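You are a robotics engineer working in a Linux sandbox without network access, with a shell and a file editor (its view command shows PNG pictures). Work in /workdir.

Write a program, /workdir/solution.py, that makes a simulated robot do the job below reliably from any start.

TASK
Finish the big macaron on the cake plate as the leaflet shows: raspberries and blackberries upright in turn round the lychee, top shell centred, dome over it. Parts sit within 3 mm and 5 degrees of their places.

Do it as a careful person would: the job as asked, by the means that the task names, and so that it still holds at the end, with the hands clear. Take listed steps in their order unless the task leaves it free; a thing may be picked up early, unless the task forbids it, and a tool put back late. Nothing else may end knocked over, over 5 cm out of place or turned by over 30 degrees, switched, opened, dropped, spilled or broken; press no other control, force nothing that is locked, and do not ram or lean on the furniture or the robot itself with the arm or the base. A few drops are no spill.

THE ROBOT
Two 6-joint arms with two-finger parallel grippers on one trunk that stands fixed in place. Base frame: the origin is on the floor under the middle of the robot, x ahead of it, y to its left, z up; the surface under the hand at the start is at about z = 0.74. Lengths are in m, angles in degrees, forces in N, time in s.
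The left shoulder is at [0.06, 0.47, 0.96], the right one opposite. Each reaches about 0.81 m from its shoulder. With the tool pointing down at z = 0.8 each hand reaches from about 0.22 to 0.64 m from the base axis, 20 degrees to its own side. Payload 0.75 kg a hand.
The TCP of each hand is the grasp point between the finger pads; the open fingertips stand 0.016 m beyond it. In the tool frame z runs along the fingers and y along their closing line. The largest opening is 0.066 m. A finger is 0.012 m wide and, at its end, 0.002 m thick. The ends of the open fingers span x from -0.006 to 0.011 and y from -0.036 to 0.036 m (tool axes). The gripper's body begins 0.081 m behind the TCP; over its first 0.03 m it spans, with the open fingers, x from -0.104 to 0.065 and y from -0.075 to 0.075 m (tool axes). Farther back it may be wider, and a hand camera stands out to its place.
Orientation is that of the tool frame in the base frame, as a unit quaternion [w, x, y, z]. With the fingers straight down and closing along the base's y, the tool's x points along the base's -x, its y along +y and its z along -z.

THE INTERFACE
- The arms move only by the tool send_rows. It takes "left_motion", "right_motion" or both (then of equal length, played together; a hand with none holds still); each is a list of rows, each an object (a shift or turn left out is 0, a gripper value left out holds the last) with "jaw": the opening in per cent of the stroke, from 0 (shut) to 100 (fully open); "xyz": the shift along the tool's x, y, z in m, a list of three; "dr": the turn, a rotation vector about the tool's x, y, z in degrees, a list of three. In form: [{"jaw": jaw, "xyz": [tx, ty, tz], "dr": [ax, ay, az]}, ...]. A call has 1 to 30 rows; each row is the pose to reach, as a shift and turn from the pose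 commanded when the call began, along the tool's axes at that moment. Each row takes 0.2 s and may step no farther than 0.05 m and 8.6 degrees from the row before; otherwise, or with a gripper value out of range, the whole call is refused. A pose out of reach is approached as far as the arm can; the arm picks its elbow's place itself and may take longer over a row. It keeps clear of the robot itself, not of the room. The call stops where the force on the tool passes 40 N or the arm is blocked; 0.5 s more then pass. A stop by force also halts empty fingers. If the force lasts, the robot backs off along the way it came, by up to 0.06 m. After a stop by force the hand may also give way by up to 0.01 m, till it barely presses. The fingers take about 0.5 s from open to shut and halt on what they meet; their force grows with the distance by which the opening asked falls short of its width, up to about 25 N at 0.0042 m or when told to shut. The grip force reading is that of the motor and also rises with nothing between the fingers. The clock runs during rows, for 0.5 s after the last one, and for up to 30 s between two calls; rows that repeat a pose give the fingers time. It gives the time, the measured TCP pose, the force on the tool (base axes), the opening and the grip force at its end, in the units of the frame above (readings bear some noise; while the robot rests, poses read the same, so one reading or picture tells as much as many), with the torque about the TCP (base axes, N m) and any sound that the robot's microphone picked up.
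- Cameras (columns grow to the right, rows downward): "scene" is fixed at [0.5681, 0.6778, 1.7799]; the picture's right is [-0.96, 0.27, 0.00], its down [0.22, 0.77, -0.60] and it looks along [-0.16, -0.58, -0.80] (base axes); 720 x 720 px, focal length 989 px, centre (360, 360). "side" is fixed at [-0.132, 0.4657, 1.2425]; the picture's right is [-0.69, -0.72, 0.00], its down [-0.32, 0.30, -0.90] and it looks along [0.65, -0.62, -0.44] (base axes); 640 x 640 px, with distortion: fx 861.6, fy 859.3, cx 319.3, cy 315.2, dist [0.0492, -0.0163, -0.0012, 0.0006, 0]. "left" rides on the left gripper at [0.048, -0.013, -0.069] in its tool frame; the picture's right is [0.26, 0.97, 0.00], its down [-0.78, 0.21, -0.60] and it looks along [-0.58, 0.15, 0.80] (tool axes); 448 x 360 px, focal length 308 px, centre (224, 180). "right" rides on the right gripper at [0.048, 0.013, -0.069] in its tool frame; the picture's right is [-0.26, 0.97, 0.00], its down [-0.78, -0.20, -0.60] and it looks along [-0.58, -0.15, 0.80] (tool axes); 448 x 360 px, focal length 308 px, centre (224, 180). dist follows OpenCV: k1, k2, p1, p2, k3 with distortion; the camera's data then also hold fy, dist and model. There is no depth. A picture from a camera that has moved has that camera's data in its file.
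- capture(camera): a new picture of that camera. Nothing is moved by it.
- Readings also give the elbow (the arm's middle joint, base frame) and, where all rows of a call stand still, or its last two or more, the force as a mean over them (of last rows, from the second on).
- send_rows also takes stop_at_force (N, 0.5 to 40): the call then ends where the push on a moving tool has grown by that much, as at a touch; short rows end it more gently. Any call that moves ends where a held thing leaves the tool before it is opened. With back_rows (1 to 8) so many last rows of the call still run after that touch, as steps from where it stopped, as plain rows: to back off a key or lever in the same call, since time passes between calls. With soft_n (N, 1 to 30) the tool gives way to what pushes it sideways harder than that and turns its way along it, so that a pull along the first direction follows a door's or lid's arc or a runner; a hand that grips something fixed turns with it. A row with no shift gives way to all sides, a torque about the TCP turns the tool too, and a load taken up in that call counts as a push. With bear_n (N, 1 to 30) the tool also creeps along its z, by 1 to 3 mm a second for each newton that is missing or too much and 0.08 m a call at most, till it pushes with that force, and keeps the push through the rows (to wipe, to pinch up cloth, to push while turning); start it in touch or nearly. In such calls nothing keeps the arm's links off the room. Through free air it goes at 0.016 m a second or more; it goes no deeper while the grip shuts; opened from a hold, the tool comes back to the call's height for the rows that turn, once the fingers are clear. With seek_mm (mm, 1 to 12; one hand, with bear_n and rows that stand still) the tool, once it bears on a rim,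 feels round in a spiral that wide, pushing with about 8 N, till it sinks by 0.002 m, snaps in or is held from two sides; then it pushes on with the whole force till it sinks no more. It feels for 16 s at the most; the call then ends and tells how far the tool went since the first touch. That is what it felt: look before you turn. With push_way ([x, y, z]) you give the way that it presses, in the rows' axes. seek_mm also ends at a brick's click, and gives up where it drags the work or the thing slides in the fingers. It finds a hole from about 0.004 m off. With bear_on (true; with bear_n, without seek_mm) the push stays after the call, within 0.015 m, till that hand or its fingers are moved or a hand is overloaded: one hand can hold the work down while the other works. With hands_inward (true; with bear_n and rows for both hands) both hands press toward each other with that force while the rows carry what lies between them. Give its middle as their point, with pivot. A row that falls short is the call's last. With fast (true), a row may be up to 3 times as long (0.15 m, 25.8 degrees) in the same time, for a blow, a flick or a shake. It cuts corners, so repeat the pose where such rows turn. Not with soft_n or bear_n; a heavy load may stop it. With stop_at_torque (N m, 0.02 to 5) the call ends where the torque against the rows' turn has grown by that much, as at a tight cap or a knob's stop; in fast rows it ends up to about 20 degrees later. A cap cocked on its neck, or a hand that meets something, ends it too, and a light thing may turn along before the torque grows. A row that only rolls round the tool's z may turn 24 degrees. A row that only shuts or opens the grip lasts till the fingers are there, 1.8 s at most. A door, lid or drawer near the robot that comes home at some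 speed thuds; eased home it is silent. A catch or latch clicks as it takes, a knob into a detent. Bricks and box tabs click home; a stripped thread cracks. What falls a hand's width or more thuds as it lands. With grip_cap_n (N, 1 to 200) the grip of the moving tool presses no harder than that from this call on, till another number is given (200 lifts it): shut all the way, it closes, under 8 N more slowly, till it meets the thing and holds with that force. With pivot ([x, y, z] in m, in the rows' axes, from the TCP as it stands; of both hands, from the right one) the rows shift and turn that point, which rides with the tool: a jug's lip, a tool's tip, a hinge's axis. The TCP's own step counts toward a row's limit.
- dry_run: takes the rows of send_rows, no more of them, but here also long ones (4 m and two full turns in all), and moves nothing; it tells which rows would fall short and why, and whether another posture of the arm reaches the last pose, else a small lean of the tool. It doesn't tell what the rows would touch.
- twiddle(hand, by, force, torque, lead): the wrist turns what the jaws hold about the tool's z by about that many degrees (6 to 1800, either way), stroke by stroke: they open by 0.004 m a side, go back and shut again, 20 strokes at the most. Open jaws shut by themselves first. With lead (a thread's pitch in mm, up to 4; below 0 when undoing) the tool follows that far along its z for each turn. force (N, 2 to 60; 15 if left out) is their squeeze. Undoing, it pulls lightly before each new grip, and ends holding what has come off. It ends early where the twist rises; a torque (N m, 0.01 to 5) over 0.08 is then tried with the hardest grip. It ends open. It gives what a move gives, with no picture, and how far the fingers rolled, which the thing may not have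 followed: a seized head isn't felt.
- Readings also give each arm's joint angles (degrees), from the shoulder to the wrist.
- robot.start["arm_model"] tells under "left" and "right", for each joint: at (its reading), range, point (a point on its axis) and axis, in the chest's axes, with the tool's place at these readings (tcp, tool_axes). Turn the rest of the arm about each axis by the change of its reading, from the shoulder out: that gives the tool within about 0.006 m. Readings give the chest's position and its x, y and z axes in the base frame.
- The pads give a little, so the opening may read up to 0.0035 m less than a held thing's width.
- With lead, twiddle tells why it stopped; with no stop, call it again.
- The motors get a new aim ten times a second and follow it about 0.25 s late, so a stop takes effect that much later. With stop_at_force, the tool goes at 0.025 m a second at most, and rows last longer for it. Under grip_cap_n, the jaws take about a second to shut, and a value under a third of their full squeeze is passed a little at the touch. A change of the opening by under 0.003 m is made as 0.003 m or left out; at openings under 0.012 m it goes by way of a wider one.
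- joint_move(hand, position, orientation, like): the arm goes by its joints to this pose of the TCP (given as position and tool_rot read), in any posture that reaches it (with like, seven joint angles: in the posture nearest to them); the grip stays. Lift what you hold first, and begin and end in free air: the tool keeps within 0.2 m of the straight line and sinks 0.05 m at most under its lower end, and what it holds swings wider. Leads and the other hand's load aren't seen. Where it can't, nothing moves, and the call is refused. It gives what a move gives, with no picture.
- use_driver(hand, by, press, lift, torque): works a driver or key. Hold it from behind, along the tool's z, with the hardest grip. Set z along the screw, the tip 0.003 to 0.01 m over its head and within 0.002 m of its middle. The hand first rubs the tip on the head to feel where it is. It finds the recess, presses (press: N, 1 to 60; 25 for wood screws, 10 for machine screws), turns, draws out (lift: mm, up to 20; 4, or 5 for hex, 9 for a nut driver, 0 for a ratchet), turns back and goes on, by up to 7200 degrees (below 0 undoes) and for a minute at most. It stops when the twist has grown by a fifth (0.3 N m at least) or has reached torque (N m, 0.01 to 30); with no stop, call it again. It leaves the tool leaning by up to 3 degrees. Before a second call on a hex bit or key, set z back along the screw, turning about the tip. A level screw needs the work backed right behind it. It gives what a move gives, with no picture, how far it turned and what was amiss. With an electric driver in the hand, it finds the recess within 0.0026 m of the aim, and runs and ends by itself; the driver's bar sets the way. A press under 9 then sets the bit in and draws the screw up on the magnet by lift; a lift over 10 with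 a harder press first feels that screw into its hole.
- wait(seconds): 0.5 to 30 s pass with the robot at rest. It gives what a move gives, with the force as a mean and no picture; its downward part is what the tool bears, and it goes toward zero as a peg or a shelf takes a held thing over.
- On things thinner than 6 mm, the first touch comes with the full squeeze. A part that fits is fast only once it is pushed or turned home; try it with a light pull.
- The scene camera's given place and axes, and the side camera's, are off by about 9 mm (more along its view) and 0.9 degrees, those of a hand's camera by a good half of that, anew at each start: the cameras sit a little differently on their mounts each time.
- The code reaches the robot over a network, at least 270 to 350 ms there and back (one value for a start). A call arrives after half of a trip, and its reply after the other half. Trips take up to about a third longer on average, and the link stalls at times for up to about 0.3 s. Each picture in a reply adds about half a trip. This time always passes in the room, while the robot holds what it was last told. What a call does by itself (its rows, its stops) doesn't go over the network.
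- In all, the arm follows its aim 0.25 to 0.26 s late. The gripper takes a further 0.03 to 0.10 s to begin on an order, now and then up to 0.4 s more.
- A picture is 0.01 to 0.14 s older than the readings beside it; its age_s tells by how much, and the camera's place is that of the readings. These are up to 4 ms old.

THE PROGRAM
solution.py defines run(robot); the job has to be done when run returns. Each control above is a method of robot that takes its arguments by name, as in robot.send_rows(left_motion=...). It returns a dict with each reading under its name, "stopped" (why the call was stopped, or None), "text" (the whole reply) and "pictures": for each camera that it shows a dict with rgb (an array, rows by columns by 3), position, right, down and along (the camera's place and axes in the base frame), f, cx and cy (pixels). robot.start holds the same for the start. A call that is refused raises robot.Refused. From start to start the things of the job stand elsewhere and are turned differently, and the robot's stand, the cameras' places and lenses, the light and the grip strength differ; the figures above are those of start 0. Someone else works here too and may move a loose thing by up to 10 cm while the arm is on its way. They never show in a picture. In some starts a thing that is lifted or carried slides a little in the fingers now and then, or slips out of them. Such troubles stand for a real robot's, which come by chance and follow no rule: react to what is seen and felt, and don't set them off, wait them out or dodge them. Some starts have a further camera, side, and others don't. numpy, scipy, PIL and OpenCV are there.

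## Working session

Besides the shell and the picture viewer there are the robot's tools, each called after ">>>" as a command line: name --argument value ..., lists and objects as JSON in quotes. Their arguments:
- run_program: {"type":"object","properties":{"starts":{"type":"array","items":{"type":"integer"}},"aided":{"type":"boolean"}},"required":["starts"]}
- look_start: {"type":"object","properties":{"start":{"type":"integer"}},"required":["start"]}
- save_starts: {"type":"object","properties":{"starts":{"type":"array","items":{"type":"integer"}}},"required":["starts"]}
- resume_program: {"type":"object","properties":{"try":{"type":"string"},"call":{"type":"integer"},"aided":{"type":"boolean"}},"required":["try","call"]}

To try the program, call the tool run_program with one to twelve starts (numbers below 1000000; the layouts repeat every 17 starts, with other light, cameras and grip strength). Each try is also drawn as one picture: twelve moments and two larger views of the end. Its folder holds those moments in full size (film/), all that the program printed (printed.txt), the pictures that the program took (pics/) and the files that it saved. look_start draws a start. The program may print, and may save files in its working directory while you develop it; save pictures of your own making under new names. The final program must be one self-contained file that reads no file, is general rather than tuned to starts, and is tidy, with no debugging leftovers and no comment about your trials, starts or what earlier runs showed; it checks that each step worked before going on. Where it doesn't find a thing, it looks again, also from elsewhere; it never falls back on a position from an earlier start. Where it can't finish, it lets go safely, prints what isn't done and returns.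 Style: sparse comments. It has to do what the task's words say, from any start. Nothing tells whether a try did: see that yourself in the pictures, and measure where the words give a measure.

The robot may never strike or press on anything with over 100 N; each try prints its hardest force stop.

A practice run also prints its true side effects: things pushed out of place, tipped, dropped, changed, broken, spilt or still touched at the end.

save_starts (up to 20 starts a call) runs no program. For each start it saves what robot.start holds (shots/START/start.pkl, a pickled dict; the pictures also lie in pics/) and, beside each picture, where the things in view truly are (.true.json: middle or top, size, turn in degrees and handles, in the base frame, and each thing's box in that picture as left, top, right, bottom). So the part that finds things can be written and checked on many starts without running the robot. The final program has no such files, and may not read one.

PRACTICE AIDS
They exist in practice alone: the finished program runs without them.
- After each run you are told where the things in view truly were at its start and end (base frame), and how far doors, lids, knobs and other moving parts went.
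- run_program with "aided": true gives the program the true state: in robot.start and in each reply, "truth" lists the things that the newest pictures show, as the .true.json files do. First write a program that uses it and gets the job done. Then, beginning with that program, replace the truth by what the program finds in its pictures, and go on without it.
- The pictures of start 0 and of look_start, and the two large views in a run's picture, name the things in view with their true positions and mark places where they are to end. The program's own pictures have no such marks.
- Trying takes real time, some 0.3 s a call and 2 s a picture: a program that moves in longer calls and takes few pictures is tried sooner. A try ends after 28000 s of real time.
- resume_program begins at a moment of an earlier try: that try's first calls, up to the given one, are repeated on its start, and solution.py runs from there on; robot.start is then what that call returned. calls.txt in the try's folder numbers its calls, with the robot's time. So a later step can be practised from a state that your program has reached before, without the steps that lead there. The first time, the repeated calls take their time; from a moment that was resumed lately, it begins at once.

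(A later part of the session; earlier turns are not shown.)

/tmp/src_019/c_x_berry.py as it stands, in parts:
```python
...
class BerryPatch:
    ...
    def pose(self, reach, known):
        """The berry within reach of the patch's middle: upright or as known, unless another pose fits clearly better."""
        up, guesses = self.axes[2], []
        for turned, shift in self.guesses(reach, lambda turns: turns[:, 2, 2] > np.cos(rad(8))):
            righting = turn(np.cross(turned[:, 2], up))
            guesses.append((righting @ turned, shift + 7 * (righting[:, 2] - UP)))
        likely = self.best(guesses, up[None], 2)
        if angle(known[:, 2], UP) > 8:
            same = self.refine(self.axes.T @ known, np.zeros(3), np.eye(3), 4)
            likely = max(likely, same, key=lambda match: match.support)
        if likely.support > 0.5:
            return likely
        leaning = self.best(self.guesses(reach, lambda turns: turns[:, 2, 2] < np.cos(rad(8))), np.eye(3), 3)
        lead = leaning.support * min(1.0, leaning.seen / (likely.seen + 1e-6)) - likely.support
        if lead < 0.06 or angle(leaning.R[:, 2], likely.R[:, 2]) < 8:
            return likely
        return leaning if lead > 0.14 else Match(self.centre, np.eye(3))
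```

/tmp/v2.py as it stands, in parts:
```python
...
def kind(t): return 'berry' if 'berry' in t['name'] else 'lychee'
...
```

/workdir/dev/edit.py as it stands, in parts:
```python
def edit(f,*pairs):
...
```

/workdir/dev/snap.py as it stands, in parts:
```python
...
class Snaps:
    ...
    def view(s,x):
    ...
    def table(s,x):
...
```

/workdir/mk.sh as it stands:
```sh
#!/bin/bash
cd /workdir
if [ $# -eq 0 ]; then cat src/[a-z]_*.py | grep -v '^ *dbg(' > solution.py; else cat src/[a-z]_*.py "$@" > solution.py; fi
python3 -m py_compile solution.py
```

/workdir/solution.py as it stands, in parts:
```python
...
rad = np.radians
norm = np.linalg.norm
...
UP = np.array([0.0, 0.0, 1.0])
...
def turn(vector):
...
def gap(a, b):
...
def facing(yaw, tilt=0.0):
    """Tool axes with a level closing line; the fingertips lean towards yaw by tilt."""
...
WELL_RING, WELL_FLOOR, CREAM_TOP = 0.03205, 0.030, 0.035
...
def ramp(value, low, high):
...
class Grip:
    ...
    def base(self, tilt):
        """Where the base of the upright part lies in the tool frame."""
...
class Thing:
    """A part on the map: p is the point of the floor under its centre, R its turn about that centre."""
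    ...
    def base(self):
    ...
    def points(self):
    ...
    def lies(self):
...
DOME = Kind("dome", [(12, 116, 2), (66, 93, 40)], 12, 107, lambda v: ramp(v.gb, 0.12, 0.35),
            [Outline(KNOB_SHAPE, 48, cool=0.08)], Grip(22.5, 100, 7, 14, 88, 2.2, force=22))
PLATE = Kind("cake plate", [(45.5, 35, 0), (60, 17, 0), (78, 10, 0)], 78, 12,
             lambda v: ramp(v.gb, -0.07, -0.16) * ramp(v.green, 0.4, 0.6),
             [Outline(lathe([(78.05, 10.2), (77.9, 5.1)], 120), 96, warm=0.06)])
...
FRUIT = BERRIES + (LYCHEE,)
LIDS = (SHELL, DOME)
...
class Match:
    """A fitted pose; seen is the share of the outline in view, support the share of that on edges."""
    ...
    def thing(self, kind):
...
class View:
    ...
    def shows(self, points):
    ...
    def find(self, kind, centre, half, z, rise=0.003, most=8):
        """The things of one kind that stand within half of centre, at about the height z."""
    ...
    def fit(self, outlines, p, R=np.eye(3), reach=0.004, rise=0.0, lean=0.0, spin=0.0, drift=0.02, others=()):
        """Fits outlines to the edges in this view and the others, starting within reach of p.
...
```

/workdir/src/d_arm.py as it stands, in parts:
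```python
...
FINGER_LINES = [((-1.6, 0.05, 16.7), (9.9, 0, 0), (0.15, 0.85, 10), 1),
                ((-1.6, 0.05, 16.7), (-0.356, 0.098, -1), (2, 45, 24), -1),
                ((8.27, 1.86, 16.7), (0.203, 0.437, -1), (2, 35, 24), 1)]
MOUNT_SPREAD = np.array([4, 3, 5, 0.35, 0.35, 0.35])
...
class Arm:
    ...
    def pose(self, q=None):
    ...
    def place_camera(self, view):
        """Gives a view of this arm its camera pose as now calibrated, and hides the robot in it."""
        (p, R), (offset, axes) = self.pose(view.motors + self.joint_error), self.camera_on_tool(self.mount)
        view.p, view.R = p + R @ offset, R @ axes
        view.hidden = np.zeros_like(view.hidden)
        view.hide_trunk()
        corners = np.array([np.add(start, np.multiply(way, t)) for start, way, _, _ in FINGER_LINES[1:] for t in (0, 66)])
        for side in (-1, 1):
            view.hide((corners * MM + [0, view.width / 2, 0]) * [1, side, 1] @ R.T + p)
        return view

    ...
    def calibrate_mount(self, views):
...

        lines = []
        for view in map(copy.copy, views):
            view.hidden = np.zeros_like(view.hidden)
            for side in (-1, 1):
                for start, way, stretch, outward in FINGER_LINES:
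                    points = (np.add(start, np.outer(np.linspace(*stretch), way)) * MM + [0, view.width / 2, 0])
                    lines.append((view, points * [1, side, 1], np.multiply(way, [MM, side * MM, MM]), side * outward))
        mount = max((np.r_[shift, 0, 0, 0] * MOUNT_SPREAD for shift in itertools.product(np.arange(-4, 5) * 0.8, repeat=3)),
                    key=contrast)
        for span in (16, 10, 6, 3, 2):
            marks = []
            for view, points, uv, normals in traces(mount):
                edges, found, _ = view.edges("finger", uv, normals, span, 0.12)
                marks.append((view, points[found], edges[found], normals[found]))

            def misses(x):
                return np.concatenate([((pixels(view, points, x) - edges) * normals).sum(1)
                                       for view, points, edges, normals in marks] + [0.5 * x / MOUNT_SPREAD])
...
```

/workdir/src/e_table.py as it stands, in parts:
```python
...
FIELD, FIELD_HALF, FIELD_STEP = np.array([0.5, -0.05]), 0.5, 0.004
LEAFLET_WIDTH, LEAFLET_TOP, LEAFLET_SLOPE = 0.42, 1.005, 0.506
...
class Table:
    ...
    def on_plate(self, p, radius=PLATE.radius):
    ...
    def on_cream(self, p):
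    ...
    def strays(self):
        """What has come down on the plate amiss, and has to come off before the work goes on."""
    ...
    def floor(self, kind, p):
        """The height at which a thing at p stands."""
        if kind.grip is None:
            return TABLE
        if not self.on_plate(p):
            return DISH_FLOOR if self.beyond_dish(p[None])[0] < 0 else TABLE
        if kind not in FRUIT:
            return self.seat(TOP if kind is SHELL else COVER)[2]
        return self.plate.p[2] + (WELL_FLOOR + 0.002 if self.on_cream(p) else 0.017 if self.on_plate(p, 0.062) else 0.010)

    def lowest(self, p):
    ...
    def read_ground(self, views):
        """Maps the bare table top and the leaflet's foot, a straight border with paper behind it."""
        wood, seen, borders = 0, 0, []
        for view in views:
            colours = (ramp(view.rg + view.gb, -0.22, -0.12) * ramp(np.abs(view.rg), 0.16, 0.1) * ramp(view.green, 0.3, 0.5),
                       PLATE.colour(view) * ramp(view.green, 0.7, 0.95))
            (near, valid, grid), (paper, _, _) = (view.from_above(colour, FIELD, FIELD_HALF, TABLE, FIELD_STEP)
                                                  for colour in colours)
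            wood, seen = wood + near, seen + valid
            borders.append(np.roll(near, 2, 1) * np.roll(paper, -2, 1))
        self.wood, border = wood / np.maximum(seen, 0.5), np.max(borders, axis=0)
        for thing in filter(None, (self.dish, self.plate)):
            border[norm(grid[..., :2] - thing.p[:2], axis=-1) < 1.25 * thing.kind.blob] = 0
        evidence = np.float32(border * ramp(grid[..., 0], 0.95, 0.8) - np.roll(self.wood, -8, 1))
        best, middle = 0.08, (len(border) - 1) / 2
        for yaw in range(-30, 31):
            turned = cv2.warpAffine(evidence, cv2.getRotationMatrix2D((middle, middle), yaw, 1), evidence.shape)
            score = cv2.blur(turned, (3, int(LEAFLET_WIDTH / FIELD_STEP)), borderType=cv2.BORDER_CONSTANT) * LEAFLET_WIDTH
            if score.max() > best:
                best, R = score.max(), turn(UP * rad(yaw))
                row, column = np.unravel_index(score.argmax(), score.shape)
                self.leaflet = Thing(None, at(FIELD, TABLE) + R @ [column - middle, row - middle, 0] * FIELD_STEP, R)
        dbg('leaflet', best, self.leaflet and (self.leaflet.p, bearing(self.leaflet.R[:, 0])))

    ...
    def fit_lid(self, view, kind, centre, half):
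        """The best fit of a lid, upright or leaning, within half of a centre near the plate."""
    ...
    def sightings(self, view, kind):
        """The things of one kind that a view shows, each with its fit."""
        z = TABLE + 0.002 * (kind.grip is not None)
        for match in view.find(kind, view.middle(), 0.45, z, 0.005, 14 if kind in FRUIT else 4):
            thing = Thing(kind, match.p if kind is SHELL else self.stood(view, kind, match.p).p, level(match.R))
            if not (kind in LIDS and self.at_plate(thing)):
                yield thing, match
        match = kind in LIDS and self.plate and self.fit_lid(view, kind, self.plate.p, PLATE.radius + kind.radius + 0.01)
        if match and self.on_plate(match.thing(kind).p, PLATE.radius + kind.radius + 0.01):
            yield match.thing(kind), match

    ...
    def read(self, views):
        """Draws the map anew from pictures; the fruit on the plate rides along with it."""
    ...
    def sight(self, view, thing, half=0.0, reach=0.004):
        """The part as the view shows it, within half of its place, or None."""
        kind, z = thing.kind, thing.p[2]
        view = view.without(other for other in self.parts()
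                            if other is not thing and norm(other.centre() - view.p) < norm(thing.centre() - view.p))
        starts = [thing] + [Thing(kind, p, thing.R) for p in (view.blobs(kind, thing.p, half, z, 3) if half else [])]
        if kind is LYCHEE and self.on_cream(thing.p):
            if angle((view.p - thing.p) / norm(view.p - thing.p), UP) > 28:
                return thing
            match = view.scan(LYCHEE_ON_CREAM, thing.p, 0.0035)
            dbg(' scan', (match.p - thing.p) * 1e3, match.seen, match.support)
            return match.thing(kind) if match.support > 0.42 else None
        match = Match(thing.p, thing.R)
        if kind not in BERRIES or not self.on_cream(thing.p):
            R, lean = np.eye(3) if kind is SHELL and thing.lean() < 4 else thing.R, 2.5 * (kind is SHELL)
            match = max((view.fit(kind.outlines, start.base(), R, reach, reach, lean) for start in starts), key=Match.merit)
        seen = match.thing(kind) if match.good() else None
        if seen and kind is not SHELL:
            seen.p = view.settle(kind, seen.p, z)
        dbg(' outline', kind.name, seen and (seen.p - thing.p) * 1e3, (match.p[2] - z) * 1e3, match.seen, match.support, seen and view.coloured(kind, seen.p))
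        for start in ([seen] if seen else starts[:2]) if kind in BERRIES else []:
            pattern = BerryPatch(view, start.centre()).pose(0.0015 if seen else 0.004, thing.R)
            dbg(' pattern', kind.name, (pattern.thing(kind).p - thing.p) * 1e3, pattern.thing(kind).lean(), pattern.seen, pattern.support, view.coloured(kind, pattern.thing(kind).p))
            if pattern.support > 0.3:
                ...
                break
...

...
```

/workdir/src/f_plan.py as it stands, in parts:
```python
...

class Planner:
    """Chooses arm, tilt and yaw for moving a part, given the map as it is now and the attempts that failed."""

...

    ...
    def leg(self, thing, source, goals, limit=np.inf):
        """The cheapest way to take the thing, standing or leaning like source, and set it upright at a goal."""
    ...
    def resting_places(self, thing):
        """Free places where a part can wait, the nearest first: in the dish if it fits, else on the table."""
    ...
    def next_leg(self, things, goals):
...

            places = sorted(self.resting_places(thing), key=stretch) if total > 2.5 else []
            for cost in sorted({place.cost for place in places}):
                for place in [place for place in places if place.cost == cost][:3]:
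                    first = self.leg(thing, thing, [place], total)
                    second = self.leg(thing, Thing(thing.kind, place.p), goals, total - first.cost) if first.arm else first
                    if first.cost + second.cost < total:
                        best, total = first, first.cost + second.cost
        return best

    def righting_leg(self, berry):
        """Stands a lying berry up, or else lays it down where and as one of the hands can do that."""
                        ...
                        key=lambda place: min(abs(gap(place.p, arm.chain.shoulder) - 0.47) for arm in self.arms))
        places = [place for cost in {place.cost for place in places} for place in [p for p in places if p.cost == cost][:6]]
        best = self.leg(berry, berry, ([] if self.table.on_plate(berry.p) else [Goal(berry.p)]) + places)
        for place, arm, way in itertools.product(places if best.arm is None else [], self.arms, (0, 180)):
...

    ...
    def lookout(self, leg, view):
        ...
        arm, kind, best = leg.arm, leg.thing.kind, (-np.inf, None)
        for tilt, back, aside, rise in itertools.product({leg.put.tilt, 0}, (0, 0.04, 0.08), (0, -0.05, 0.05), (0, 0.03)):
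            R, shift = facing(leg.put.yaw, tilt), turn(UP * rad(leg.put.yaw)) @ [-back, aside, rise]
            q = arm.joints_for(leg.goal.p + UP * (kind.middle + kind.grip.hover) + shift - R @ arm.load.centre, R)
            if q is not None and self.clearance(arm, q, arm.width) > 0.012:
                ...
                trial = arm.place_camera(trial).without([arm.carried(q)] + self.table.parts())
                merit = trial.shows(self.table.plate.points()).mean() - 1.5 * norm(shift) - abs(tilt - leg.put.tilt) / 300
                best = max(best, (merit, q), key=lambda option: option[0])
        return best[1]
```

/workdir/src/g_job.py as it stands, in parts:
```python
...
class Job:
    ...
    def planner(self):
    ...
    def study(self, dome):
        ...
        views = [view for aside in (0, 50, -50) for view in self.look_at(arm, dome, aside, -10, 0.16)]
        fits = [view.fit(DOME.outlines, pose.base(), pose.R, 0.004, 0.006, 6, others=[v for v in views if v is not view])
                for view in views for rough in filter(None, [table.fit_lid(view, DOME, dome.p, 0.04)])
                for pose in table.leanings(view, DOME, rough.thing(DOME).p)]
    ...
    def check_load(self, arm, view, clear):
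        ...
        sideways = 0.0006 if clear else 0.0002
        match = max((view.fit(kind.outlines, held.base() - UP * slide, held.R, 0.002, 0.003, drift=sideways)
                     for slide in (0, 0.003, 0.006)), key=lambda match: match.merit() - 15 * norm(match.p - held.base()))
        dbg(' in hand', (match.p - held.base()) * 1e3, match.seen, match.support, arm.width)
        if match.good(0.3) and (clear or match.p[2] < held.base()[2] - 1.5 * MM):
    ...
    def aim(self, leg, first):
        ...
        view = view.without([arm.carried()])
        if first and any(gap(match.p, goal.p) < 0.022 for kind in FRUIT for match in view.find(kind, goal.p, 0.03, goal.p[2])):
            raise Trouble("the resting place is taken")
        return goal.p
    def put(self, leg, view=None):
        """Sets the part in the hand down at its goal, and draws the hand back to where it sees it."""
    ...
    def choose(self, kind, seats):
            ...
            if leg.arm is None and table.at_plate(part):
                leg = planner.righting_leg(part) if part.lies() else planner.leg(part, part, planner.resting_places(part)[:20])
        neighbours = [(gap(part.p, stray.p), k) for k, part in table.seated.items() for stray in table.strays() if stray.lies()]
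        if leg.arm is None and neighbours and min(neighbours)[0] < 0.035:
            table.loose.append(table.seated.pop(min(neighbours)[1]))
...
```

```bash
cd /workdir; python3 - <<'E'
exec(open('dev/edit.py').read())
edit('c_x_berry.py',('''"""The berry within reach of the patch's middle: upright or as known, unless another pose fits clearly better."""''','''"""The berry within reach: upright or as known, unless another pose fits clearly better."""'''))
edit('d_arm.py',
('''        corners = np.array([np.add(start, np.multiply(way, t)) for start, way, _, _ in FINGER_LINES[1:] for t in (0, 66)])
''','''        corners = np.vstack([np.add(start, np.outer((0, 66), way)) for start, way, _, _ in FINGER_LINES[1:]])
'''),
('''        mount = max((np.r_[shift, 0, 0, 0] * MOUNT_SPREAD for shift in itertools.product(np.arange(-4, 5) * 0.8, repeat=3)),
                    key=contrast)
''','''        shifts = itertools.product(np.arange(-4, 5) * 0.8, repeat=3)
        mount = max((np.r_[shift, 0, 0, 0] * MOUNT_SPREAD for shift in shifts), key=contrast)
'''))
edit('e_table.py',
('''        return self.plate.p[2] + (WELL_FLOOR + 0.002 if self.on_cream(p) else 0.017 if self.on_plate(p, 0.062) else 0.010)
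''','''        if self.on_cream(p):
            return self.plate.p[2] + WELL_FLOOR + 0.002
        return self.plate.p[2] + (0.017 if self.on_plate(p, 0.062) else 0.010)
'''),
('''            colours = (ramp(view.rg + view.gb, -0.22, -0.12) * ramp(np.abs(view.rg), 0.16, 0.1) * ramp(view.green, 0.3, 0.5),
                       PLATE.colour(view) * ramp(view.green, 0.7, 0.95))
''','''            brown = ramp(view.rg + view.gb, -0.22, -0.12) * ramp(np.abs(view.rg), 0.16, 0.1)
            colours = brown * ramp(view.green, 0.3, 0.5), PLATE.colour(view) * ramp(view.green, 0.7, 0.95)
'''),
('''        best, middle = 0.08, (len(border) - 1) / 2
''','''        best, middle, span = 0.08, (len(border) - 1) / 2, int(LEAFLET_WIDTH / FIELD_STEP)
'''),
('''(3, int(LEAFLET_WIDTH / FIELD_STEP)), borderType''','''(3, span), borderType'''),
('''        match = kind in LIDS and self.plate and self.fit_lid(view, kind, self.plate.p, PLATE.radius + kind.radius + 0.01)
        if match and self.on_plate(match.thing(kind).p, PLATE.radius + kind.radius + 0.01):
''','''        touching = PLATE.radius + kind.radius + 0.01
        match = kind in LIDS and self.plate and self.fit_lid(view, kind, self.plate.p, touching)
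        if match and self.on_plate(match.thing(kind).p, touching):
'''),
('''            match = max((view.fit(kind.outlines, start.base(), R, reach, reach, lean) for start in starts), key=Match.merit)
''','''            fits = (view.fit(kind.outlines, start.base(), R, reach, reach, lean) for start in starts)
            match = max(fits, key=Match.merit)
'''))
edit('f_plan.py',
('''                    second = self.leg(thing, Thing(thing.kind, place.p), goals, total - first.cost) if first.arm else first
''','''                    if first.arm is None:
                        continue
                    second = self.leg(thing, Thing(thing.kind, place.p), goals, total - first.cost)
'''),
('''        places = [place for cost in {place.cost for place in places} for place in [p for p in places if p.cost == cost][:6]]
''','''        places = first_of_each(places, 6)
'''),
('''            for cost in sorted({place.cost for place in places}):
                for place in [place for place in places if place.cost == cost][:3]:
                    first = self.leg(thing, thing, [place], total)
                    if first.arm is None:
                        continue
                    second = self.leg(thing, Thing(thing.kind, place.p), goals, total - first.cost)
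                    if first.cost + second.cost < total:
                        best, total = first, first.cost + second.cost
''','''            for place in first_of_each(places, 3):
                first = self.leg(thing, thing, [place], total)
                if first.arm is None:
                    continue
                second = self.leg(thing, Thing(thing.kind, place.p), goals, total - first.cost)
                if first.cost + second.cost < total:
                    best, total = first, first.cost + second.cost
'''),
('''class Planner:
''','''def first_of_each(places, count):
    """The first few places of each cost, the cheaper ones ahead."""
    return [place for cost in sorted({place.cost for place in places})
            for place in [place for place in places if place.cost == cost][:count]]


class Planner:
'''),
('''        for tilt, back, aside, rise in itertools.product({leg.put.tilt, 0}, (0, 0.04, 0.08), (0, -0.05, 0.05), (0, 0.03)):
            R, shift = facing(leg.put.yaw, tilt), turn(UP * rad(leg.put.yaw)) @ [-back, aside, rise]
''','''        for tilt, *step in itertools.product({leg.put.tilt, 0}, (0, -0.04, -0.08), (0, -0.05, 0.05), (0, 0.03)):
            R, shift = facing(leg.put.yaw, tilt), turn(UP * rad(leg.put.yaw)) @ step
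'''),
('''                merit = trial.shows(self.table.plate.points()).mean() - 1.5 * norm(shift) - abs(tilt - leg.put.tilt) / 300
''','''                shown = trial.shows(self.table.plate.points()).mean()
                merit = shown - 1.5 * norm(shift) - abs(tilt - leg.put.tilt) / 300
'''))
edit('g_job.py',
('''        fits = [view.fit(DOME.outlines, pose.base(), pose.R, 0.004, 0.006, 6, others=[v for v in views if v is not view])
''','''        fits = [view.fit(DOME.outlines, pose.base(), pose.R, 0.004, 0.006, 6, others=set(views) - {view})
'''),
('''        match = max((view.fit(kind.outlines, held.base() - UP * slide, held.R, 0.002, 0.003, drift=sideways)
                     for slide in (0, 0.003, 0.006)), key=lambda match: match.merit() - 15 * norm(match.p - held.base()))
''','''        fits = (view.fit(kind.outlines, held.base() - UP * slide, held.R, 0.002, 0.003, drift=sideways)
                for slide in (0, 0.003, 0.006))
        match = max(fits, key=lambda match: match.merit() - 15 * norm(match.p - held.base()))
'''),
('''        if first and any(gap(match.p, goal.p) < 0.022 for kind in FRUIT for match in view.find(kind, goal.p, 0.03, goal.p[2])):
''','''        others = (match for kind in FRUIT for match in view.find(kind, goal.p, 0.03, goal.p[2]))
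        if first and any(gap(other.p, goal.p) < 0.022 for other in others):
'''),
('''                leg = planner.righting_leg(part) if part.lies() else planner.leg(part, part, planner.resting_places(part)[:20])
        neighbours = [(gap(part.p, stray.p), k) for k, part in table.seated.items() for stray in table.strays() if stray.lies()]
''','''                leg = (planner.righting_leg(part) if part.lies()
                       else planner.leg(part, part, planner.resting_places(part)[:20]))
        neighbours = [(gap(part.p, stray.p), k) for stray in table.strays() if stray.lies()
                      for k, part in table.seated.items()]
'''))
E
./mk.sh; python3 dev/lint.py; grep -n -B3 -A3 -Pzo "\n\n\n\n.*\n" solution.py | head; tail -c 60 src/*.py | cat -A | grep -c '^\$$'; for f in src/*.py; do echo $f $(tail -n 4 $f | grep -c '^$'); done
```

```text
unused global run
blank runs 1 False False
1:



# Seats on the plate: eight wells, then the lychee's well, the top shell's place and the dome's.
24
src/a_kin.py 2
src/b_things.py 2
src/c_vision.py 2
src/c_x_berry.py 2
src/d_arm.py 3
src/e_table.py 2
src/f_plan.py 2
src/g_job.py 2
```

```bash
cd /workdir; python3 - <<'E'
s=open('src/d_arm.py').read().rstrip('\n')+'\n\n\n'; open('src/d_arm.py','w').write(s)
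E
./mk.sh; python3 dev/lint.py; ./mk.sh dev/dbg.py; rm -rf /tmp/src_023; cp -r src /tmp/src_023
```

```text
unused global run
blank runs 0 False False
```

>>> run_program --starts '[211,212,213,214,215,216,217,218,219,227,244,261]'

```text
start 211: the program ran to its end; ended at 667 s after 287 calls; force stops 0; side effects: none; picture: runs/024_start211/film.png
truly, at the start (base frame, m): cake plate middle [0.417, -0.141, 0.757], turned -103.0 degrees; raspberry middle [0.386, 0.112, 0.754], turned -87.0 degrees; blackberry middle [0.443, 0.013, 0.754], turned -37.0 degrees; raspberry middle [0.389, 0.062, 0.754], turned 13.0 degrees; blackberry middle [0.488, 0.118, 0.754], turned 63.0 degrees; raspberry middle [0.392, 0.011, 0.754], turned 113.0 degrees; blackberry middle [0.491, 0.067, 0.754], turned 163.0 degrees; raspberry middle [0.437, 0.115, 0.754], turned -147.0 degrees; blackberry middle [0.493, 0.016, 0.754], turned -97.0 degrees; peeled lychee middle [0.44, 0.064, 0.753], turned -87.0 degrees; rose topped shell middle [0.293, -0.35, 0.76], turned -78.0 degrees; cake dome middle [0.478, -0.36, 0.798], turned 101.0 degrees; shell saucer middle [0.312, -0.352, 0.742], turned -104.0 degrees; fruit dish middle [0.44, 0.064, 0.745], turned -87.0 degrees; leaflet middle [0.71, -0.118, 0.873], turned -87.0 degrees
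truly, at the end (base frame, m): cake plate middle [0.417, -0.141, 0.757], turned -103.0 degrees; raspberry middle [0.446, -0.125, 0.78], turned -82.0 degrees; blackberry middle [0.385, -0.135, 0.78], turned -26.0 degrees; raspberry middle [0.389, -0.158, 0.78], turned -2.0 degrees; blackberry middle [0.408, -0.173, 0.78], turned -4.0 degrees; raspberry middle [0.433, -0.168, 0.78], turned 97.0 degrees; blackberry middle [0.423, -0.109, 0.78], turned 120.0 degrees; raspberry middle [0.4, -0.115, 0.78], turned -133.0 degrees; blackberry middle [0.449, -0.149, 0.78], turned -81.0 degrees; peeled lychee middle [0.417, -0.141, 0.779], turned -69.0 degrees; rose topped shell middle [0.416, -0.141, 0.807], turned -61.0 degrees; cake dome middle [0.417, -0.14, 0.808], turned 128.0 degrees; shell saucer middle [0.312, -0.352, 0.742], turned -104.0 degrees; green macaron box middle [0.325, -0.705, 0.762], turned -2.0 degrees; address label middle [0.505, -0.75, 0.815], turned -90.0 degrees; pink macaron box middle [0.325, -0.788, 0.762], turned 1.0 degrees
The macaron is finished and under its dome.

calls 287 pics 102 time 667.0

start 212: the program ran to its end; ended at 803 s after 359 calls; force stops 0; side effects: none; picture: runs/024_start212/film.png
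truly, at the start (base frame, m): cake plate middle [0.469, -0.158, 0.757], turned 90.0 degrees; raspberry middle [0.431, 0.098, 0.754], turned -99.0 degrees; blackberry middle [0.466, -0.01, 0.754], turned -49.0 degrees; raspberry middle [0.423, 0.048, 0.754], turned 1.0 degrees; blackberry middle [0.532, 0.083, 0.754], turned 51.0 degrees; raspberry middle [0.416, -0.003, 0.754], turned 101.0 degrees; blackberry middle [0.524, 0.032, 0.754], turned 151.0 degrees; raspberry middle [0.481, 0.09, 0.754], turned -159.0 degrees; blackberry middle [0.517, -0.018, 0.754], turned -109.0 degrees; peeled lychee middle [0.474, 0.04, 0.753], turned -99.0 degrees; rose topped shell middle [0.286, -0.337, 0.76], turned -114.0 degrees; cake dome middle [0.5, -0.354, 0.798], turned -102.0 degrees; shell saucer middle [0.308, -0.346, 0.742], turned -87.0 degrees; fruit dish middle [0.474, 0.04, 0.745], turned -99.0 degrees; leaflet middle [0.749, -0.209, 0.873], turned -95.0 degrees
truly, at the end (base frame, m): cake plate middle [0.469, -0.158, 0.757], turned 90.0 degrees; raspberry middle [0.492, -0.135, 0.78], turned -97.0 degrees; blackberry middle [0.47, -0.189, 0.78], turned -81.0 degrees; raspberry middle [0.448, -0.135, 0.78], turned -12.0 degrees; blackberry middle [0.437, -0.158, 0.78], turned 60.0 degrees; raspberry middle [0.492, -0.18, 0.78], turned 82.0 degrees; blackberry middle [0.501, -0.157, 0.78], turned 176.0 degrees; raspberry middle [0.447, -0.18, 0.78], turned 175.0 degrees; blackberry middle [0.469, -0.126, 0.78], turned -146.0 degrees; peeled lychee middle [0.469, -0.158, 0.779], turned -101.0 degrees; rose topped shell middle [0.469, -0.157, 0.807], turned -116.0 degrees; cake dome middle [0.47, -0.158, 0.808], turned -79.0 degrees; shell saucer middle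 [0.308, -0.346, 0.742], turned -87.0 degrees; green macaron box middle [0.325, -0.705, 0.762], turned -2.0 degrees; address label middle [0.505, -0.75, 0.815], turned -90.0 degrees; pink macaron box middle [0.325, -0.788, 0.762], turned 1.0 degrees
The macaron is finished and under its dome.
[298 676s] TROUBLE the right arm stopped: stopped in row 6 (right hand): the held thing left the tool; the commanded pose is now the measured one
calls 359 pics 119 time 802.7

start 213: the program ran to its end; ended at 642 s after 271 calls; force stops 0; side effects: none; picture: runs/024_start213/film.png
truly, at the start (base frame, m): cake plate middle [0.372, -0.016, 0.757], turned -4.0 degrees; raspberry middle [0.379, 0.24, 0.754], turned -99.0 degrees; blackberry middle [0.413, 0.131, 0.754], turned -49.0 degrees; raspberry middle [0.371, 0.19, 0.754], turned 1.0 degrees; blackberry middle [0.48, 0.223, 0.754], turned 51.0 degrees; raspberry middle [0.363, 0.139, 0.754], turned 101.0 degrees; blackberry middle [0.472, 0.173, 0.754], turned 151.0 degrees; raspberry middle [0.429, 0.232, 0.754], turned -159.0 degrees; blackberry middle [0.463, 0.123, 0.754], turned -109.0 degrees; peeled lychee middle [0.421, 0.181, 0.753], turned -99.0 degrees; rose topped shell middle [0.351, -0.26, 0.759], turned 96.0 degrees; cake dome middle [0.494, -0.317, 0.798], turned 11.0 degrees; fruit dish middle [0.421, 0.181, 0.745], turned -99.0 degrees; shell saucer middle [0.315, -0.177, 0.742], turned -84.0 degrees
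truly, at the end (base frame, m): cake plate middle [0.372, -0.016, 0.757], turned -4.0 degrees; raspberry middle [0.35, 0.009, 0.78], turned -122.0 degrees; blackberry middle [0.373, 0.016, 0.78], turned -31.0 degrees; raspberry middle [0.396, 0.005, 0.78], turned -11.0 degrees; blackberry middle [0.338, -0.015, 0.78], turned 8.0 degrees; raspberry middle [0.393, -0.041, 0.78], turned 91.0 degrees; blackberry middle [0.403, -0.019, 0.78], turned 114.0 degrees; raspberry middle [0.348, -0.037, 0.78], turned 173.0 degrees; blackberry middle [0.37, -0.048, 0.78], turned -92.0 degrees; peeled lychee middle [0.372, -0.017, 0.779], turned -118.0 degrees; rose topped shell middle [0.372, -0.017, 0.807], turned 116.0 degrees; cake dome middle [0.373, -0.016, 0.808], turned 47.0 degrees; green macaron box middle [0.325, -0.555, 0.762], turned -2.0 degrees; address label middle [0.505, -0.6, 0.815], turned -90.0 degrees; pink macaron box middle [0.325, -0.638, 0.762], turned 1.0 degrees; label feeder middle [0.531, -0.6, 0.777], turned -90.0 degrees
The macaron is finished and under its dome.

calls 271 pics 94 time 642.3

start 214: the program ran to its end; ended at 800 s after 348 calls; force stops 0; side effects: none; picture: runs/024_start214/film.png
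truly, at the start (base frame, m): cake plate middle [0.412, -0.122, 0.757], turned 10.0 degrees; raspberry middle [0.336, 0.154, 0.754], turned -93.0 degrees; blackberry middle [0.382, 0.05, 0.754], turned -43.0 degrees; raspberry middle [0.334, 0.103, 0.754], turned 7.0 degrees; blackberry middle [0.438, 0.149, 0.754], turned 57.0 degrees; raspberry middle [0.331, 0.052, 0.754], turned 107.0 degrees; blackberry middle [0.436, 0.098, 0.754], turned 157.0 degrees; raspberry middle [0.387, 0.152, 0.754], turned -153.0 degrees; blackberry middle [0.433, 0.047, 0.754], turned -103.0 degrees; peeled lychee middle [0.385, 0.101, 0.753], turned -93.0 degrees; rose topped shell middle [0.347, -0.348, 0.76], turned 71.0 degrees; cake dome middle [0.541, -0.34, 0.798], turned 98.0 degrees; fruit dish middle [0.385, 0.101, 0.745], turned -93.0 degrees; shell saucer middle [0.37, -0.308, 0.742], turned -115.0 degrees
truly, at the end (base frame, m): cake plate middle [0.5, -0.132, 0.757], turned 10.0 degrees; raspberry middle [0.524, -0.15, 0.78], turned -150.0 degrees; blackberry middle [0.504, -0.164, 0.78], turned -79.0 degrees; raspberry middle [0.519, -0.106, 0.78], turned -12.0 degrees; blackberry middle [0.468, -0.137, 0.78], turned 59.0 degrees; raspberry middle [0.472, -0.113, 0.78], turned 86.0 degrees; blackberry middle [0.531, -0.128, 0.78], turned -173.0 degrees; raspberry middle [0.481, -0.158, 0.78], turned 169.0 degrees; blackberry middle [0.493, -0.1, 0.78], turned -129.0 degrees; peeled lychee middle [0.499, -0.133, 0.779], turned -146.0 degrees; rose topped shell middle [0.499, -0.131, 0.807], turned 86.0 degrees; cake dome middle [0.499, -0.132, 0.808], turned 120.0 degrees; shell saucer middle [0.37, -0.308, 0.742], turned -115.0 degrees; green macaron box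 middle [0.375, -0.655, 0.762], turned -2.0 degrees; pink macaron box middle [0.375, -0.738, 0.762], turned 1.0 degrees; address label middle [0.555, -0.7, 0.815], turned -90.0 degrees
The macaron is finished and under its dome.
[307 711s] TROUBLE unseated 9
calls 348 pics 115 time 800.0

start 215: the program ran to its end; ended at 776 s after 347 calls; force stops 0; side effects: none; picture: runs/024_start215/film.png
truly, at the start (base frame, m): cake plate middle [0.418, -0.11, 0.757], turned -112.0 degrees; raspberry middle [0.378, 0.172, 0.754], turned -95.0 degrees; blackberry middle [0.42, 0.066, 0.754], turned -45.0 degrees; raspberry middle [0.373, 0.121, 0.754], turned 5.0 degrees; blackberry middle [0.48, 0.163, 0.754], turned 55.0 degrees; raspberry middle [0.369, 0.07, 0.754], turned 105.0 degrees; blackberry middle [0.475, 0.112, 0.754], turned 155.0 degrees; raspberry middle [0.429, 0.167, 0.754], turned -155.0 degrees; blackberry middle [0.47, 0.061, 0.754], turned -105.0 degrees; peeled lychee middle [0.424, 0.116, 0.753], turned -95.0 degrees; rose topped shell middle [0.374, -0.419, 0.759], turned 131.0 degrees; cake dome middle [0.568, -0.314, 0.798], turned -74.0 degrees; shell saucer middle [0.355, -0.338, 0.742], turned -73.0 degrees; fruit dish middle [0.424, 0.116, 0.745], turned -95.0 degrees
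truly, at the end (base frame, m): cake plate middle [0.418, -0.11, 0.757], turned -112.0 degrees; raspberry middle [0.432, -0.139, 0.78], turned -123.0 degrees; blackberry middle [0.448, -0.121, 0.78], turned -53.0 degrees; raspberry middle [0.407, -0.08, 0.78], turned -3.0 degrees; blackberry middle [0.406, -0.138, 0.78], turned -19.0 degrees; raspberry middle [0.448, -0.097, 0.78], turned 88.0 degrees; blackberry middle [0.43, -0.08, 0.78], turned 169.0 degrees; raspberry middle [0.389, -0.122, 0.78], turned -142.0 degrees; blackberry middle [0.388, -0.099, 0.78], turned -91.0 degrees; peeled lychee middle [0.418, -0.11, 0.779], turned -119.0 degrees; rose topped shell middle [0.417, -0.109, 0.807], turned 167.0 degrees; cake dome middle [0.418, -0.109, 0.808], turned -46.0 degrees; shell saucer middle [0.355, -0.338, 0.742], turned -73.0 degrees; green macaron box middle [0.375, -0.655, 0.762], turned -2.0 degrees; pink macaron box middle [0.375, -0.738, 0.762], turned 1.0 degrees; address label middle [0.555, -0.7, 0.815], turned -90.0 degrees
The macaron is finished and under its dome.

calls 347 pics 115 time 775.8

start 216: the program ran to its end; ended at 923 s after 369 calls; force stops 0; side effects: none; picture: runs/024_start216/film.png
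truly, at the start (base frame, m): cake plate middle [0.49, -0.023, 0.757], turned 89.0 degrees; raspberry middle [0.474, 0.262, 0.754], turned -85.0 degrees; blackberry middle [0.535, 0.165, 0.754], turned -35.0 degrees; raspberry middle [0.479, 0.211, 0.754], turned 15.0 degrees; blackberry middle [0.576, 0.271, 0.754], turned 65.0 degrees; raspberry middle [0.484, 0.16, 0.754], turned 115.0 degrees; blackberry middle [0.581, 0.22, 0.754], turned 165.0 degrees; raspberry middle [0.525, 0.266, 0.754], turned -145.0 degrees; blackberry middle [0.585, 0.169, 0.754], turned -95.0 degrees; peeled lychee middle [0.53, 0.216, 0.753], turned -85.0 degrees; rose topped shell middle [0.653, -0.058, 0.757], turned -178.0 degrees; cake dome middle [0.574, -0.253, 0.798], turned -7.0 degrees; shell saucer middle [0.42, -0.195, 0.742], turned -90.0 degrees; fruit dish middle [0.53, 0.216, 0.745], turned -85.0 degrees
truly, at the end (base frame, m): cake plate middle [0.49, -0.023, 0.757], turned 89.0 degrees; raspberry middle [0.512, -0.046, 0.78], turned -143.0 degrees; blackberry middle [0.49, 0.009, 0.78], turned -26.0 degrees; raspberry middle [0.468, -0.045, 0.78], turned -36.0 degrees; blackberry middle [0.491, -0.055, 0.78], turned 35.0 degrees; raspberry middle [0.468, 0.0, 0.78], turned 102.0 degrees; blackberry middle [0.458, -0.022, 0.78], turned 116.0 degrees; raspberry middle [0.514, 0.0, 0.78], turned -168.0 degrees; blackberry middle [0.521, -0.022, 0.78], turned -136.0 degrees; peeled lychee middle [0.49, -0.023, 0.779], turned -118.0 degrees; rose topped shell middle [0.489, -0.023, 0.807], turned -137.0 degrees; cake dome middle [0.49, -0.022, 0.808], turned 16.0 degrees; green macaron box middle [0.425, -0.555, 0.762], turned -2.0 degrees; pink macaron box middle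 [0.425, -0.638, 0.762], turned 1.0 degrees; address label middle [0.605, -0.6, 0.815], turned -90.0 degrees; shell saucer middle [0.42, -0.195, 0.742], turned -90.0 degrees
The macaron is finished and under its dome.
[260 655s] TROUBLE the plate isn't where it was|[328 824s] TROUBLE unseated 9
calls 369 pics 118 time 922.4

start 217: the program ran to its end; ended at 723 s after 297 calls; force stops 0; side effects: none; picture: runs/024_start217/film.png
truly, at the start (base frame, m): cake plate middle [0.45, -0.06, 0.757], turned -90.0 degrees; raspberry middle [0.444, 0.177, 0.754], turned -86.0 degrees; blackberry middle [0.501, 0.078, 0.754], turned -36.0 degrees; raspberry middle [0.447, 0.126, 0.754], turned 14.0 degrees; blackberry middle [0.546, 0.183, 0.754], turned 64.0 degrees; raspberry middle [0.45, 0.075, 0.754], turned 114.0 degrees; blackberry middle [0.549, 0.132, 0.754], turned 164.0 degrees; raspberry middle [0.495, 0.18, 0.754], turned -146.0 degrees; blackberry middle [0.552, 0.082, 0.754], turned -96.0 degrees; peeled lychee middle [0.498, 0.129, 0.753], turned -86.0 degrees; rose topped shell middle [0.405, -0.254, 0.76], turned -107.0 degrees; cake dome middle [0.638, -0.278, 0.798], turned -157.0 degrees; shell saucer middle [0.376, -0.248, 0.742], turned -93.0 degrees; fruit dish middle [0.498, 0.129, 0.745], turned -86.0 degrees
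truly, at the end (base frame, m): cake plate middle [0.45, -0.06, 0.757], turned -90.0 degrees; raspberry middle [0.472, -0.082, 0.78], turned -133.0 degrees; blackberry middle [0.417, -0.06, 0.78], turned -74.0 degrees; raspberry middle [0.427, -0.083, 0.78], turned -31.0 degrees; blackberry middle [0.449, -0.092, 0.78], turned 2.0 degrees; raspberry middle [0.427, -0.037, 0.78], turned 112.0 degrees; blackberry middle [0.45, -0.028, 0.78], turned -180.0 degrees; raspberry middle [0.473, -0.037, 0.78], turned -146.0 degrees; blackberry middle [0.482, -0.06, 0.78], turned -115.0 degrees; peeled lychee middle [0.45, -0.059, 0.779], turned -96.0 degrees; rose topped shell middle [0.449, -0.06, 0.807], turned -93.0 degrees; cake dome middle [0.451, -0.059, 0.808], turned -129.0 degrees; green macaron box middle [0.425, -0.605, 0.762], turned -2.0 degrees; shell saucer middle [0.376, -0.248, 0.742], turned -93.0 degrees; pink macaron box middle [0.425, -0.688, 0.762], turned 1.0 degrees; address label middle [0.605, -0.65, 0.815], turned -90.0 degrees
The macaron is finished and under its dome.

calls 297 pics 102 time 722.6

start 218: the program ran to its end; ended at 635 s after 274 calls; force stops 0; side effects: none; picture: runs/024_start218/film.png
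truly, at the start (base frame, m): cake plate middle [0.416, 0.042, 0.757], turned -29.0 degrees; raspberry middle [0.41, 0.322, 0.754], turned -97.0 degrees; blackberry middle [0.448, 0.214, 0.754], turned -47.0 degrees; raspberry middle [0.404, 0.271, 0.754], turned 3.0 degrees; blackberry middle [0.511, 0.309, 0.754], turned 53.0 degrees; raspberry middle [0.397, 0.221, 0.754], turned 103.0 degrees; blackberry middle [0.505, 0.258, 0.754], turned 153.0 degrees; raspberry middle [0.461, 0.315, 0.754], turned -157.0 degrees; blackberry middle [0.498, 0.208, 0.754], turned -107.0 degrees; peeled lychee middle [0.454, 0.265, 0.753], turned -97.0 degrees; rose topped shell middle [0.388, -0.235, 0.759], turned 178.0 degrees; cake dome middle [0.565, -0.26, 0.798], turned -1.0 degrees; shell saucer middle [0.393, -0.162, 0.742], turned -113.0 degrees; fruit dish middle [0.454, 0.265, 0.745], turned -97.0 degrees; leaflet middle [0.763, 0.119, 0.873], turned -85.0 degrees
truly, at the end (base frame, m): cake plate middle [0.416, 0.042, 0.757], turned -29.0 degrees; raspberry middle [0.388, 0.058, 0.78], turned -126.0 degrees; blackberry middle [0.385, 0.034, 0.78], turned -74.0 degrees; raspberry middle [0.432, 0.069, 0.78], turned -14.0 degrees; blackberry middle [0.446, 0.051, 0.78], turned 13.0 degrees; raspberry middle [0.4, 0.014, 0.78], turned 86.0 degrees; blackberry middle [0.407, 0.073, 0.78], turned 177.0 degrees; raspberry middle [0.444, 0.026, 0.78], turned 175.0 degrees; blackberry middle [0.424, 0.01, 0.78], turned -79.0 degrees; peeled lychee middle [0.417, 0.042, 0.779], turned -102.0 degrees; rose topped shell middle [0.417, 0.043, 0.807], turned -162.0 degrees; cake dome middle [0.416, 0.043, 0.808], turned 31.0 degrees; green macaron box middle [0.375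, -0.505, 0.762], turned -2.0 degrees; pink macaron box middle [0.375, -0.588, 0.762], turned 1.0 degrees; address label middle [0.555, -0.55, 0.815], turned -90.0 degrees; fruit dish middle [0.454, 0.265, 0.745], turned -97.0 degrees
The macaron is finished and under its dome.

calls 274 pics 96 time 634.6

start 219: the program ran to its end; ended at 818 s after 337 calls; force stops 0; side effects: none; picture: runs/024_start219/film.png
truly, at the start (base frame, m): cake plate middle [0.549, -0.144, 0.757], turned 156.0 degrees; raspberry middle [0.376, 0.163, 0.754], turned -104.0 degrees; blackberry middle [0.4, 0.052, 0.754], turned -54.0 degrees; raspberry middle [0.363, 0.114, 0.754], turned -4.0 degrees; blackberry middle [0.475, 0.138, 0.754], turned 46.0 degrees; raspberry middle [0.351, 0.064, 0.754], turned 96.0 degrees; blackberry middle [0.462, 0.089, 0.754], turned 146.0 degrees; raspberry middle [0.425, 0.151, 0.754], turned -164.0 degrees; blackberry middle [0.45, 0.039, 0.754], turned -114.0 degrees; peeled lychee middle [0.413, 0.101, 0.753], turned -104.0 degrees; rose topped shell middle [0.37, -0.437, 0.757], turned -154.0 degrees; cake dome middle [0.544, -0.363, 0.798], turned 112.0 degrees; fruit dish middle [0.413, 0.101, 0.745], turned -104.0 degrees; shell saucer middle [0.37, -0.295, 0.742], turned -90.0 degrees
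truly, at the end (base frame, m): cake plate middle [0.549, -0.144, 0.757], turned 156.0 degrees; raspberry middle [0.579, -0.133, 0.78], turned -143.0 degrees; blackberry middle [0.521, -0.13, 0.78], turned -56.0 degrees; raspberry middle [0.538, -0.114, 0.78], turned -30.0 degrees; blackberry middle [0.535, -0.173, 0.78], turned -50.0 degrees; raspberry middle [0.52, -0.156, 0.78], turned 69.0 degrees; blackberry middle [0.562, -0.115, 0.78], turned 84.0 degrees; raspberry middle [0.561, -0.175, 0.78], turned 151.0 degrees; blackberry middle [0.578, -0.157, 0.78], turned -117.0 degrees; peeled lychee middle [0.549, -0.144, 0.779], turned -149.0 degrees; rose topped shell middle [0.548, -0.144, 0.807], turned -128.0 degrees; cake dome middle [0.55, -0.144, 0.808], turned 133.0 degrees; shell saucer middle [0.37, -0.295, 0.742], turned -90.0 degrees; green macaron box middle [0.375, -0.655, 0.762], turned -2.0 degrees; pink macaron box middle [0.375, -0.738, 0.762], turned 1.0 degrees; address label middle [0.555, -0.7, 0.815], turned -90.0 degrees
The macaron is finished and under its dome.

calls 337 pics 114 time 818.0

start 227: the program ran to its end; ended at 1075 s after 433 calls; force stops 0; side effects: none; picture: runs/024_start227/film.png
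truly, at the start (base frame, m): cake plate middle [0.554, -0.094, 0.757], turned 127.0 degrees; raspberry middle [0.468, 0.219, 0.754], turned -94.0 degrees; blackberry middle [0.512, 0.114, 0.754], turned -44.0 degrees; raspberry middle [0.465, 0.168, 0.754], turned 6.0 degrees; blackberry middle [0.57, 0.212, 0.754], turned 56.0 degrees; raspberry middle [0.461, 0.117, 0.754], turned 106.0 degrees; blackberry middle [0.566, 0.161, 0.754], turned 156.0 degrees; raspberry middle [0.519, 0.215, 0.754], turned -154.0 degrees; blackberry middle [0.563, 0.11, 0.754], turned -104.0 degrees; peeled lychee middle [0.515, 0.164, 0.753], turned -94.0 degrees; rose topped shell middle [0.332, -0.272, 0.76], turned 152.0 degrees; cake dome middle [0.587, -0.368, 0.798], turned 69.0 degrees; shell saucer middle [0.339, -0.204, 0.742], turned -86.0 degrees; fruit dish middle [0.515, 0.164, 0.745], turned -94.0 degrees
truly, at the end (base frame, m): cake plate middle [0.554, -0.094, 0.757], turned 127.0 degrees; raspberry middle [0.527, -0.114, 0.78], turned -148.0 degrees; blackberry middle [0.558, -0.063, 0.78], turned -95.0 degrees; raspberry middle [0.573, -0.12, 0.78], turned -37.0 degrees; blackberry middle [0.586, -0.099, 0.78], turned 49.0 degrees; raspberry middle [0.578, -0.073, 0.78], turned 63.0 degrees; blackberry middle [0.548, -0.125, 0.78], turned 83.0 degrees; raspberry middle [0.534, -0.067, 0.78], turned -127.0 degrees; blackberry middle [0.521, -0.09, 0.78], turned -83.0 degrees; peeled lychee middle [0.551, -0.093, 0.779], turned -144.0 degrees; rose topped shell middle [0.554, -0.094, 0.807], turned 176.0 degrees; cake dome middle [0.555, -0.094, 0.808], turned 95.0 degrees; green macaron box middle [0.375, -0.605, 0.762], turned -2.0 degrees; pink macaron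 box middle [0.375, -0.688, 0.762], turned 1.0 degrees; address label middle [0.555, -0.65, 0.815], turned -90.0 degrees; shell saucer middle [0.339, -0.204, 0.742], turned -86.0 degrees
The macaron is finished and under its dome.

calls 433 pics 140 time 1075.0

start 244: the program ran to its end; ended at 1212 s after 483 calls; force stops 0; side effects: none; picture: runs/024_start244/film.png
truly, at the start (base frame, m): cake plate middle [0.554, -0.093, 0.757], turned 128.0 degrees; raspberry middle [0.468, 0.219, 0.754], turned -94.0 degrees; blackberry middle [0.512, 0.114, 0.754], turned -44.0 degrees; raspberry middle [0.464, 0.168, 0.754], turned 6.0 degrees; blackberry middle [0.57, 0.212, 0.754], turned 56.0 degrees; raspberry middle [0.461, 0.117, 0.754], turned 106.0 degrees; blackberry middle [0.566, 0.161, 0.754], turned 156.0 degrees; raspberry middle [0.519, 0.215, 0.754], turned -154.0 degrees; blackberry middle [0.563, 0.11, 0.754], turned -104.0 degrees; peeled lychee middle [0.515, 0.165, 0.753], turned -94.0 degrees; rose topped shell middle [0.332, -0.272, 0.76], turned 152.0 degrees; cake dome middle [0.587, -0.368, 0.798], turned 69.0 degrees; shell saucer middle [0.339, -0.204, 0.742], turned -86.0 degrees; fruit dish middle [0.515, 0.165, 0.745], turned -94.0 degrees
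truly, at the end (base frame, m): cake plate middle [0.554, -0.093, 0.757], turned 128.0 degrees; raspberry middle [0.573, -0.119, 0.78], turned -151.0 degrees; blackberry middle [0.558, -0.063, 0.78], turned -89.0 degrees; raspberry middle [0.527, -0.113, 0.78], turned -46.0 degrees; blackberry middle [0.586, -0.097, 0.78], turned 50.0 degrees; raspberry middle [0.579, -0.074, 0.78], turned 59.0 degrees; blackberry middle [0.549, -0.125, 0.78], turned 90.0 degrees; raspberry middle [0.533, -0.068, 0.78], turned 148.0 degrees; blackberry middle [0.523, -0.088, 0.78], turned -85.0 degrees; peeled lychee middle [0.553, -0.095, 0.779], turned -151.0 degrees; rose topped shell middle [0.554, -0.093, 0.807], turned 176.0 degrees; cake dome middle [0.553, -0.093, 0.808], turned 96.0 degrees; green macaron box middle [0.375, -0.605, 0.762], turned -2.0 degrees; pink macaron box middle [0.375, -0.688, 0.762], turned 1.0 degrees; address label middle [0.555, -0.65, 0.815], turned -90.0 degrees; shell saucer middle [0.339, -0.204, 0.742], turned -86.0 degrees
The macaron is finished and under its dome.
[438 1108s] TROUBLE unseated 9
calls 483 pics 148 time 1211.3

start 261: the program ran to its end; ended at 1010 s after 405 calls; force stops 0; side effects: none; picture: runs/024_start261/film.png
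truly, at the start (base frame, m): cake plate middle [0.554, -0.094, 0.757], turned 127.0 degrees; raspberry middle [0.468, 0.219, 0.754], turned -94.0 degrees; blackberry middle [0.512, 0.114, 0.754], turned -44.0 degrees; raspberry middle [0.465, 0.168, 0.754], turned 6.0 degrees; blackberry middle [0.57, 0.212, 0.754], turned 56.0 degrees; raspberry middle [0.461, 0.117, 0.754], turned 106.0 degrees; blackberry middle [0.566, 0.161, 0.754], turned 156.0 degrees; raspberry middle [0.519, 0.215, 0.754], turned -154.0 degrees; blackberry middle [0.563, 0.11, 0.754], turned -104.0 degrees; peeled lychee middle [0.515, 0.164, 0.753], turned -94.0 degrees; rose topped shell middle [0.332, -0.272, 0.76], turned 152.0 degrees; cake dome middle [0.587, -0.368, 0.798], turned 69.0 degrees; fruit dish middle [0.515, 0.164, 0.745], turned -94.0 degrees; shell saucer middle [0.339, -0.204, 0.742], turned -86.0 degrees
truly, at the end (base frame, m): cake plate middle [0.554, -0.094, 0.757], turned 127.0 degrees; raspberry middle [0.573, -0.119, 0.78], turned -82.0 degrees; blackberry middle [0.558, -0.063, 0.78], turned -63.0 degrees; raspberry middle [0.527, -0.114, 0.78], turned 29.0 degrees; blackberry middle [0.586, -0.098, 0.78], turned 56.0 degrees; raspberry middle [0.579, -0.073, 0.78], turned 117.0 degrees; blackberry middle [0.523, -0.089, 0.78], turned 133.0 degrees; raspberry middle [0.535, -0.067, 0.78], turned 149.0 degrees; blackberry middle [0.55, -0.126, 0.78], turned -154.0 degrees; peeled lychee middle [0.555, -0.096, 0.779], turned -64.0 degrees; rose topped shell middle [0.554, -0.093, 0.807], turned 129.0 degrees; cake dome middle [0.554, -0.093, 0.808], turned 95.0 degrees; green macaron box middle [0.375, -0.605, 0.762], turned -2.0 degrees; pink macaron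 box middle [0.375, -0.688, 0.762], turned 1.0 degrees; address label middle [0.555, -0.65, 0.815], turned -90.0 degrees; shell saucer middle [0.339, -0.204, 0.742], turned -86.0 degrees
The macaron is finished and under its dome.

calls 405 pics 132 time 1009.5
```

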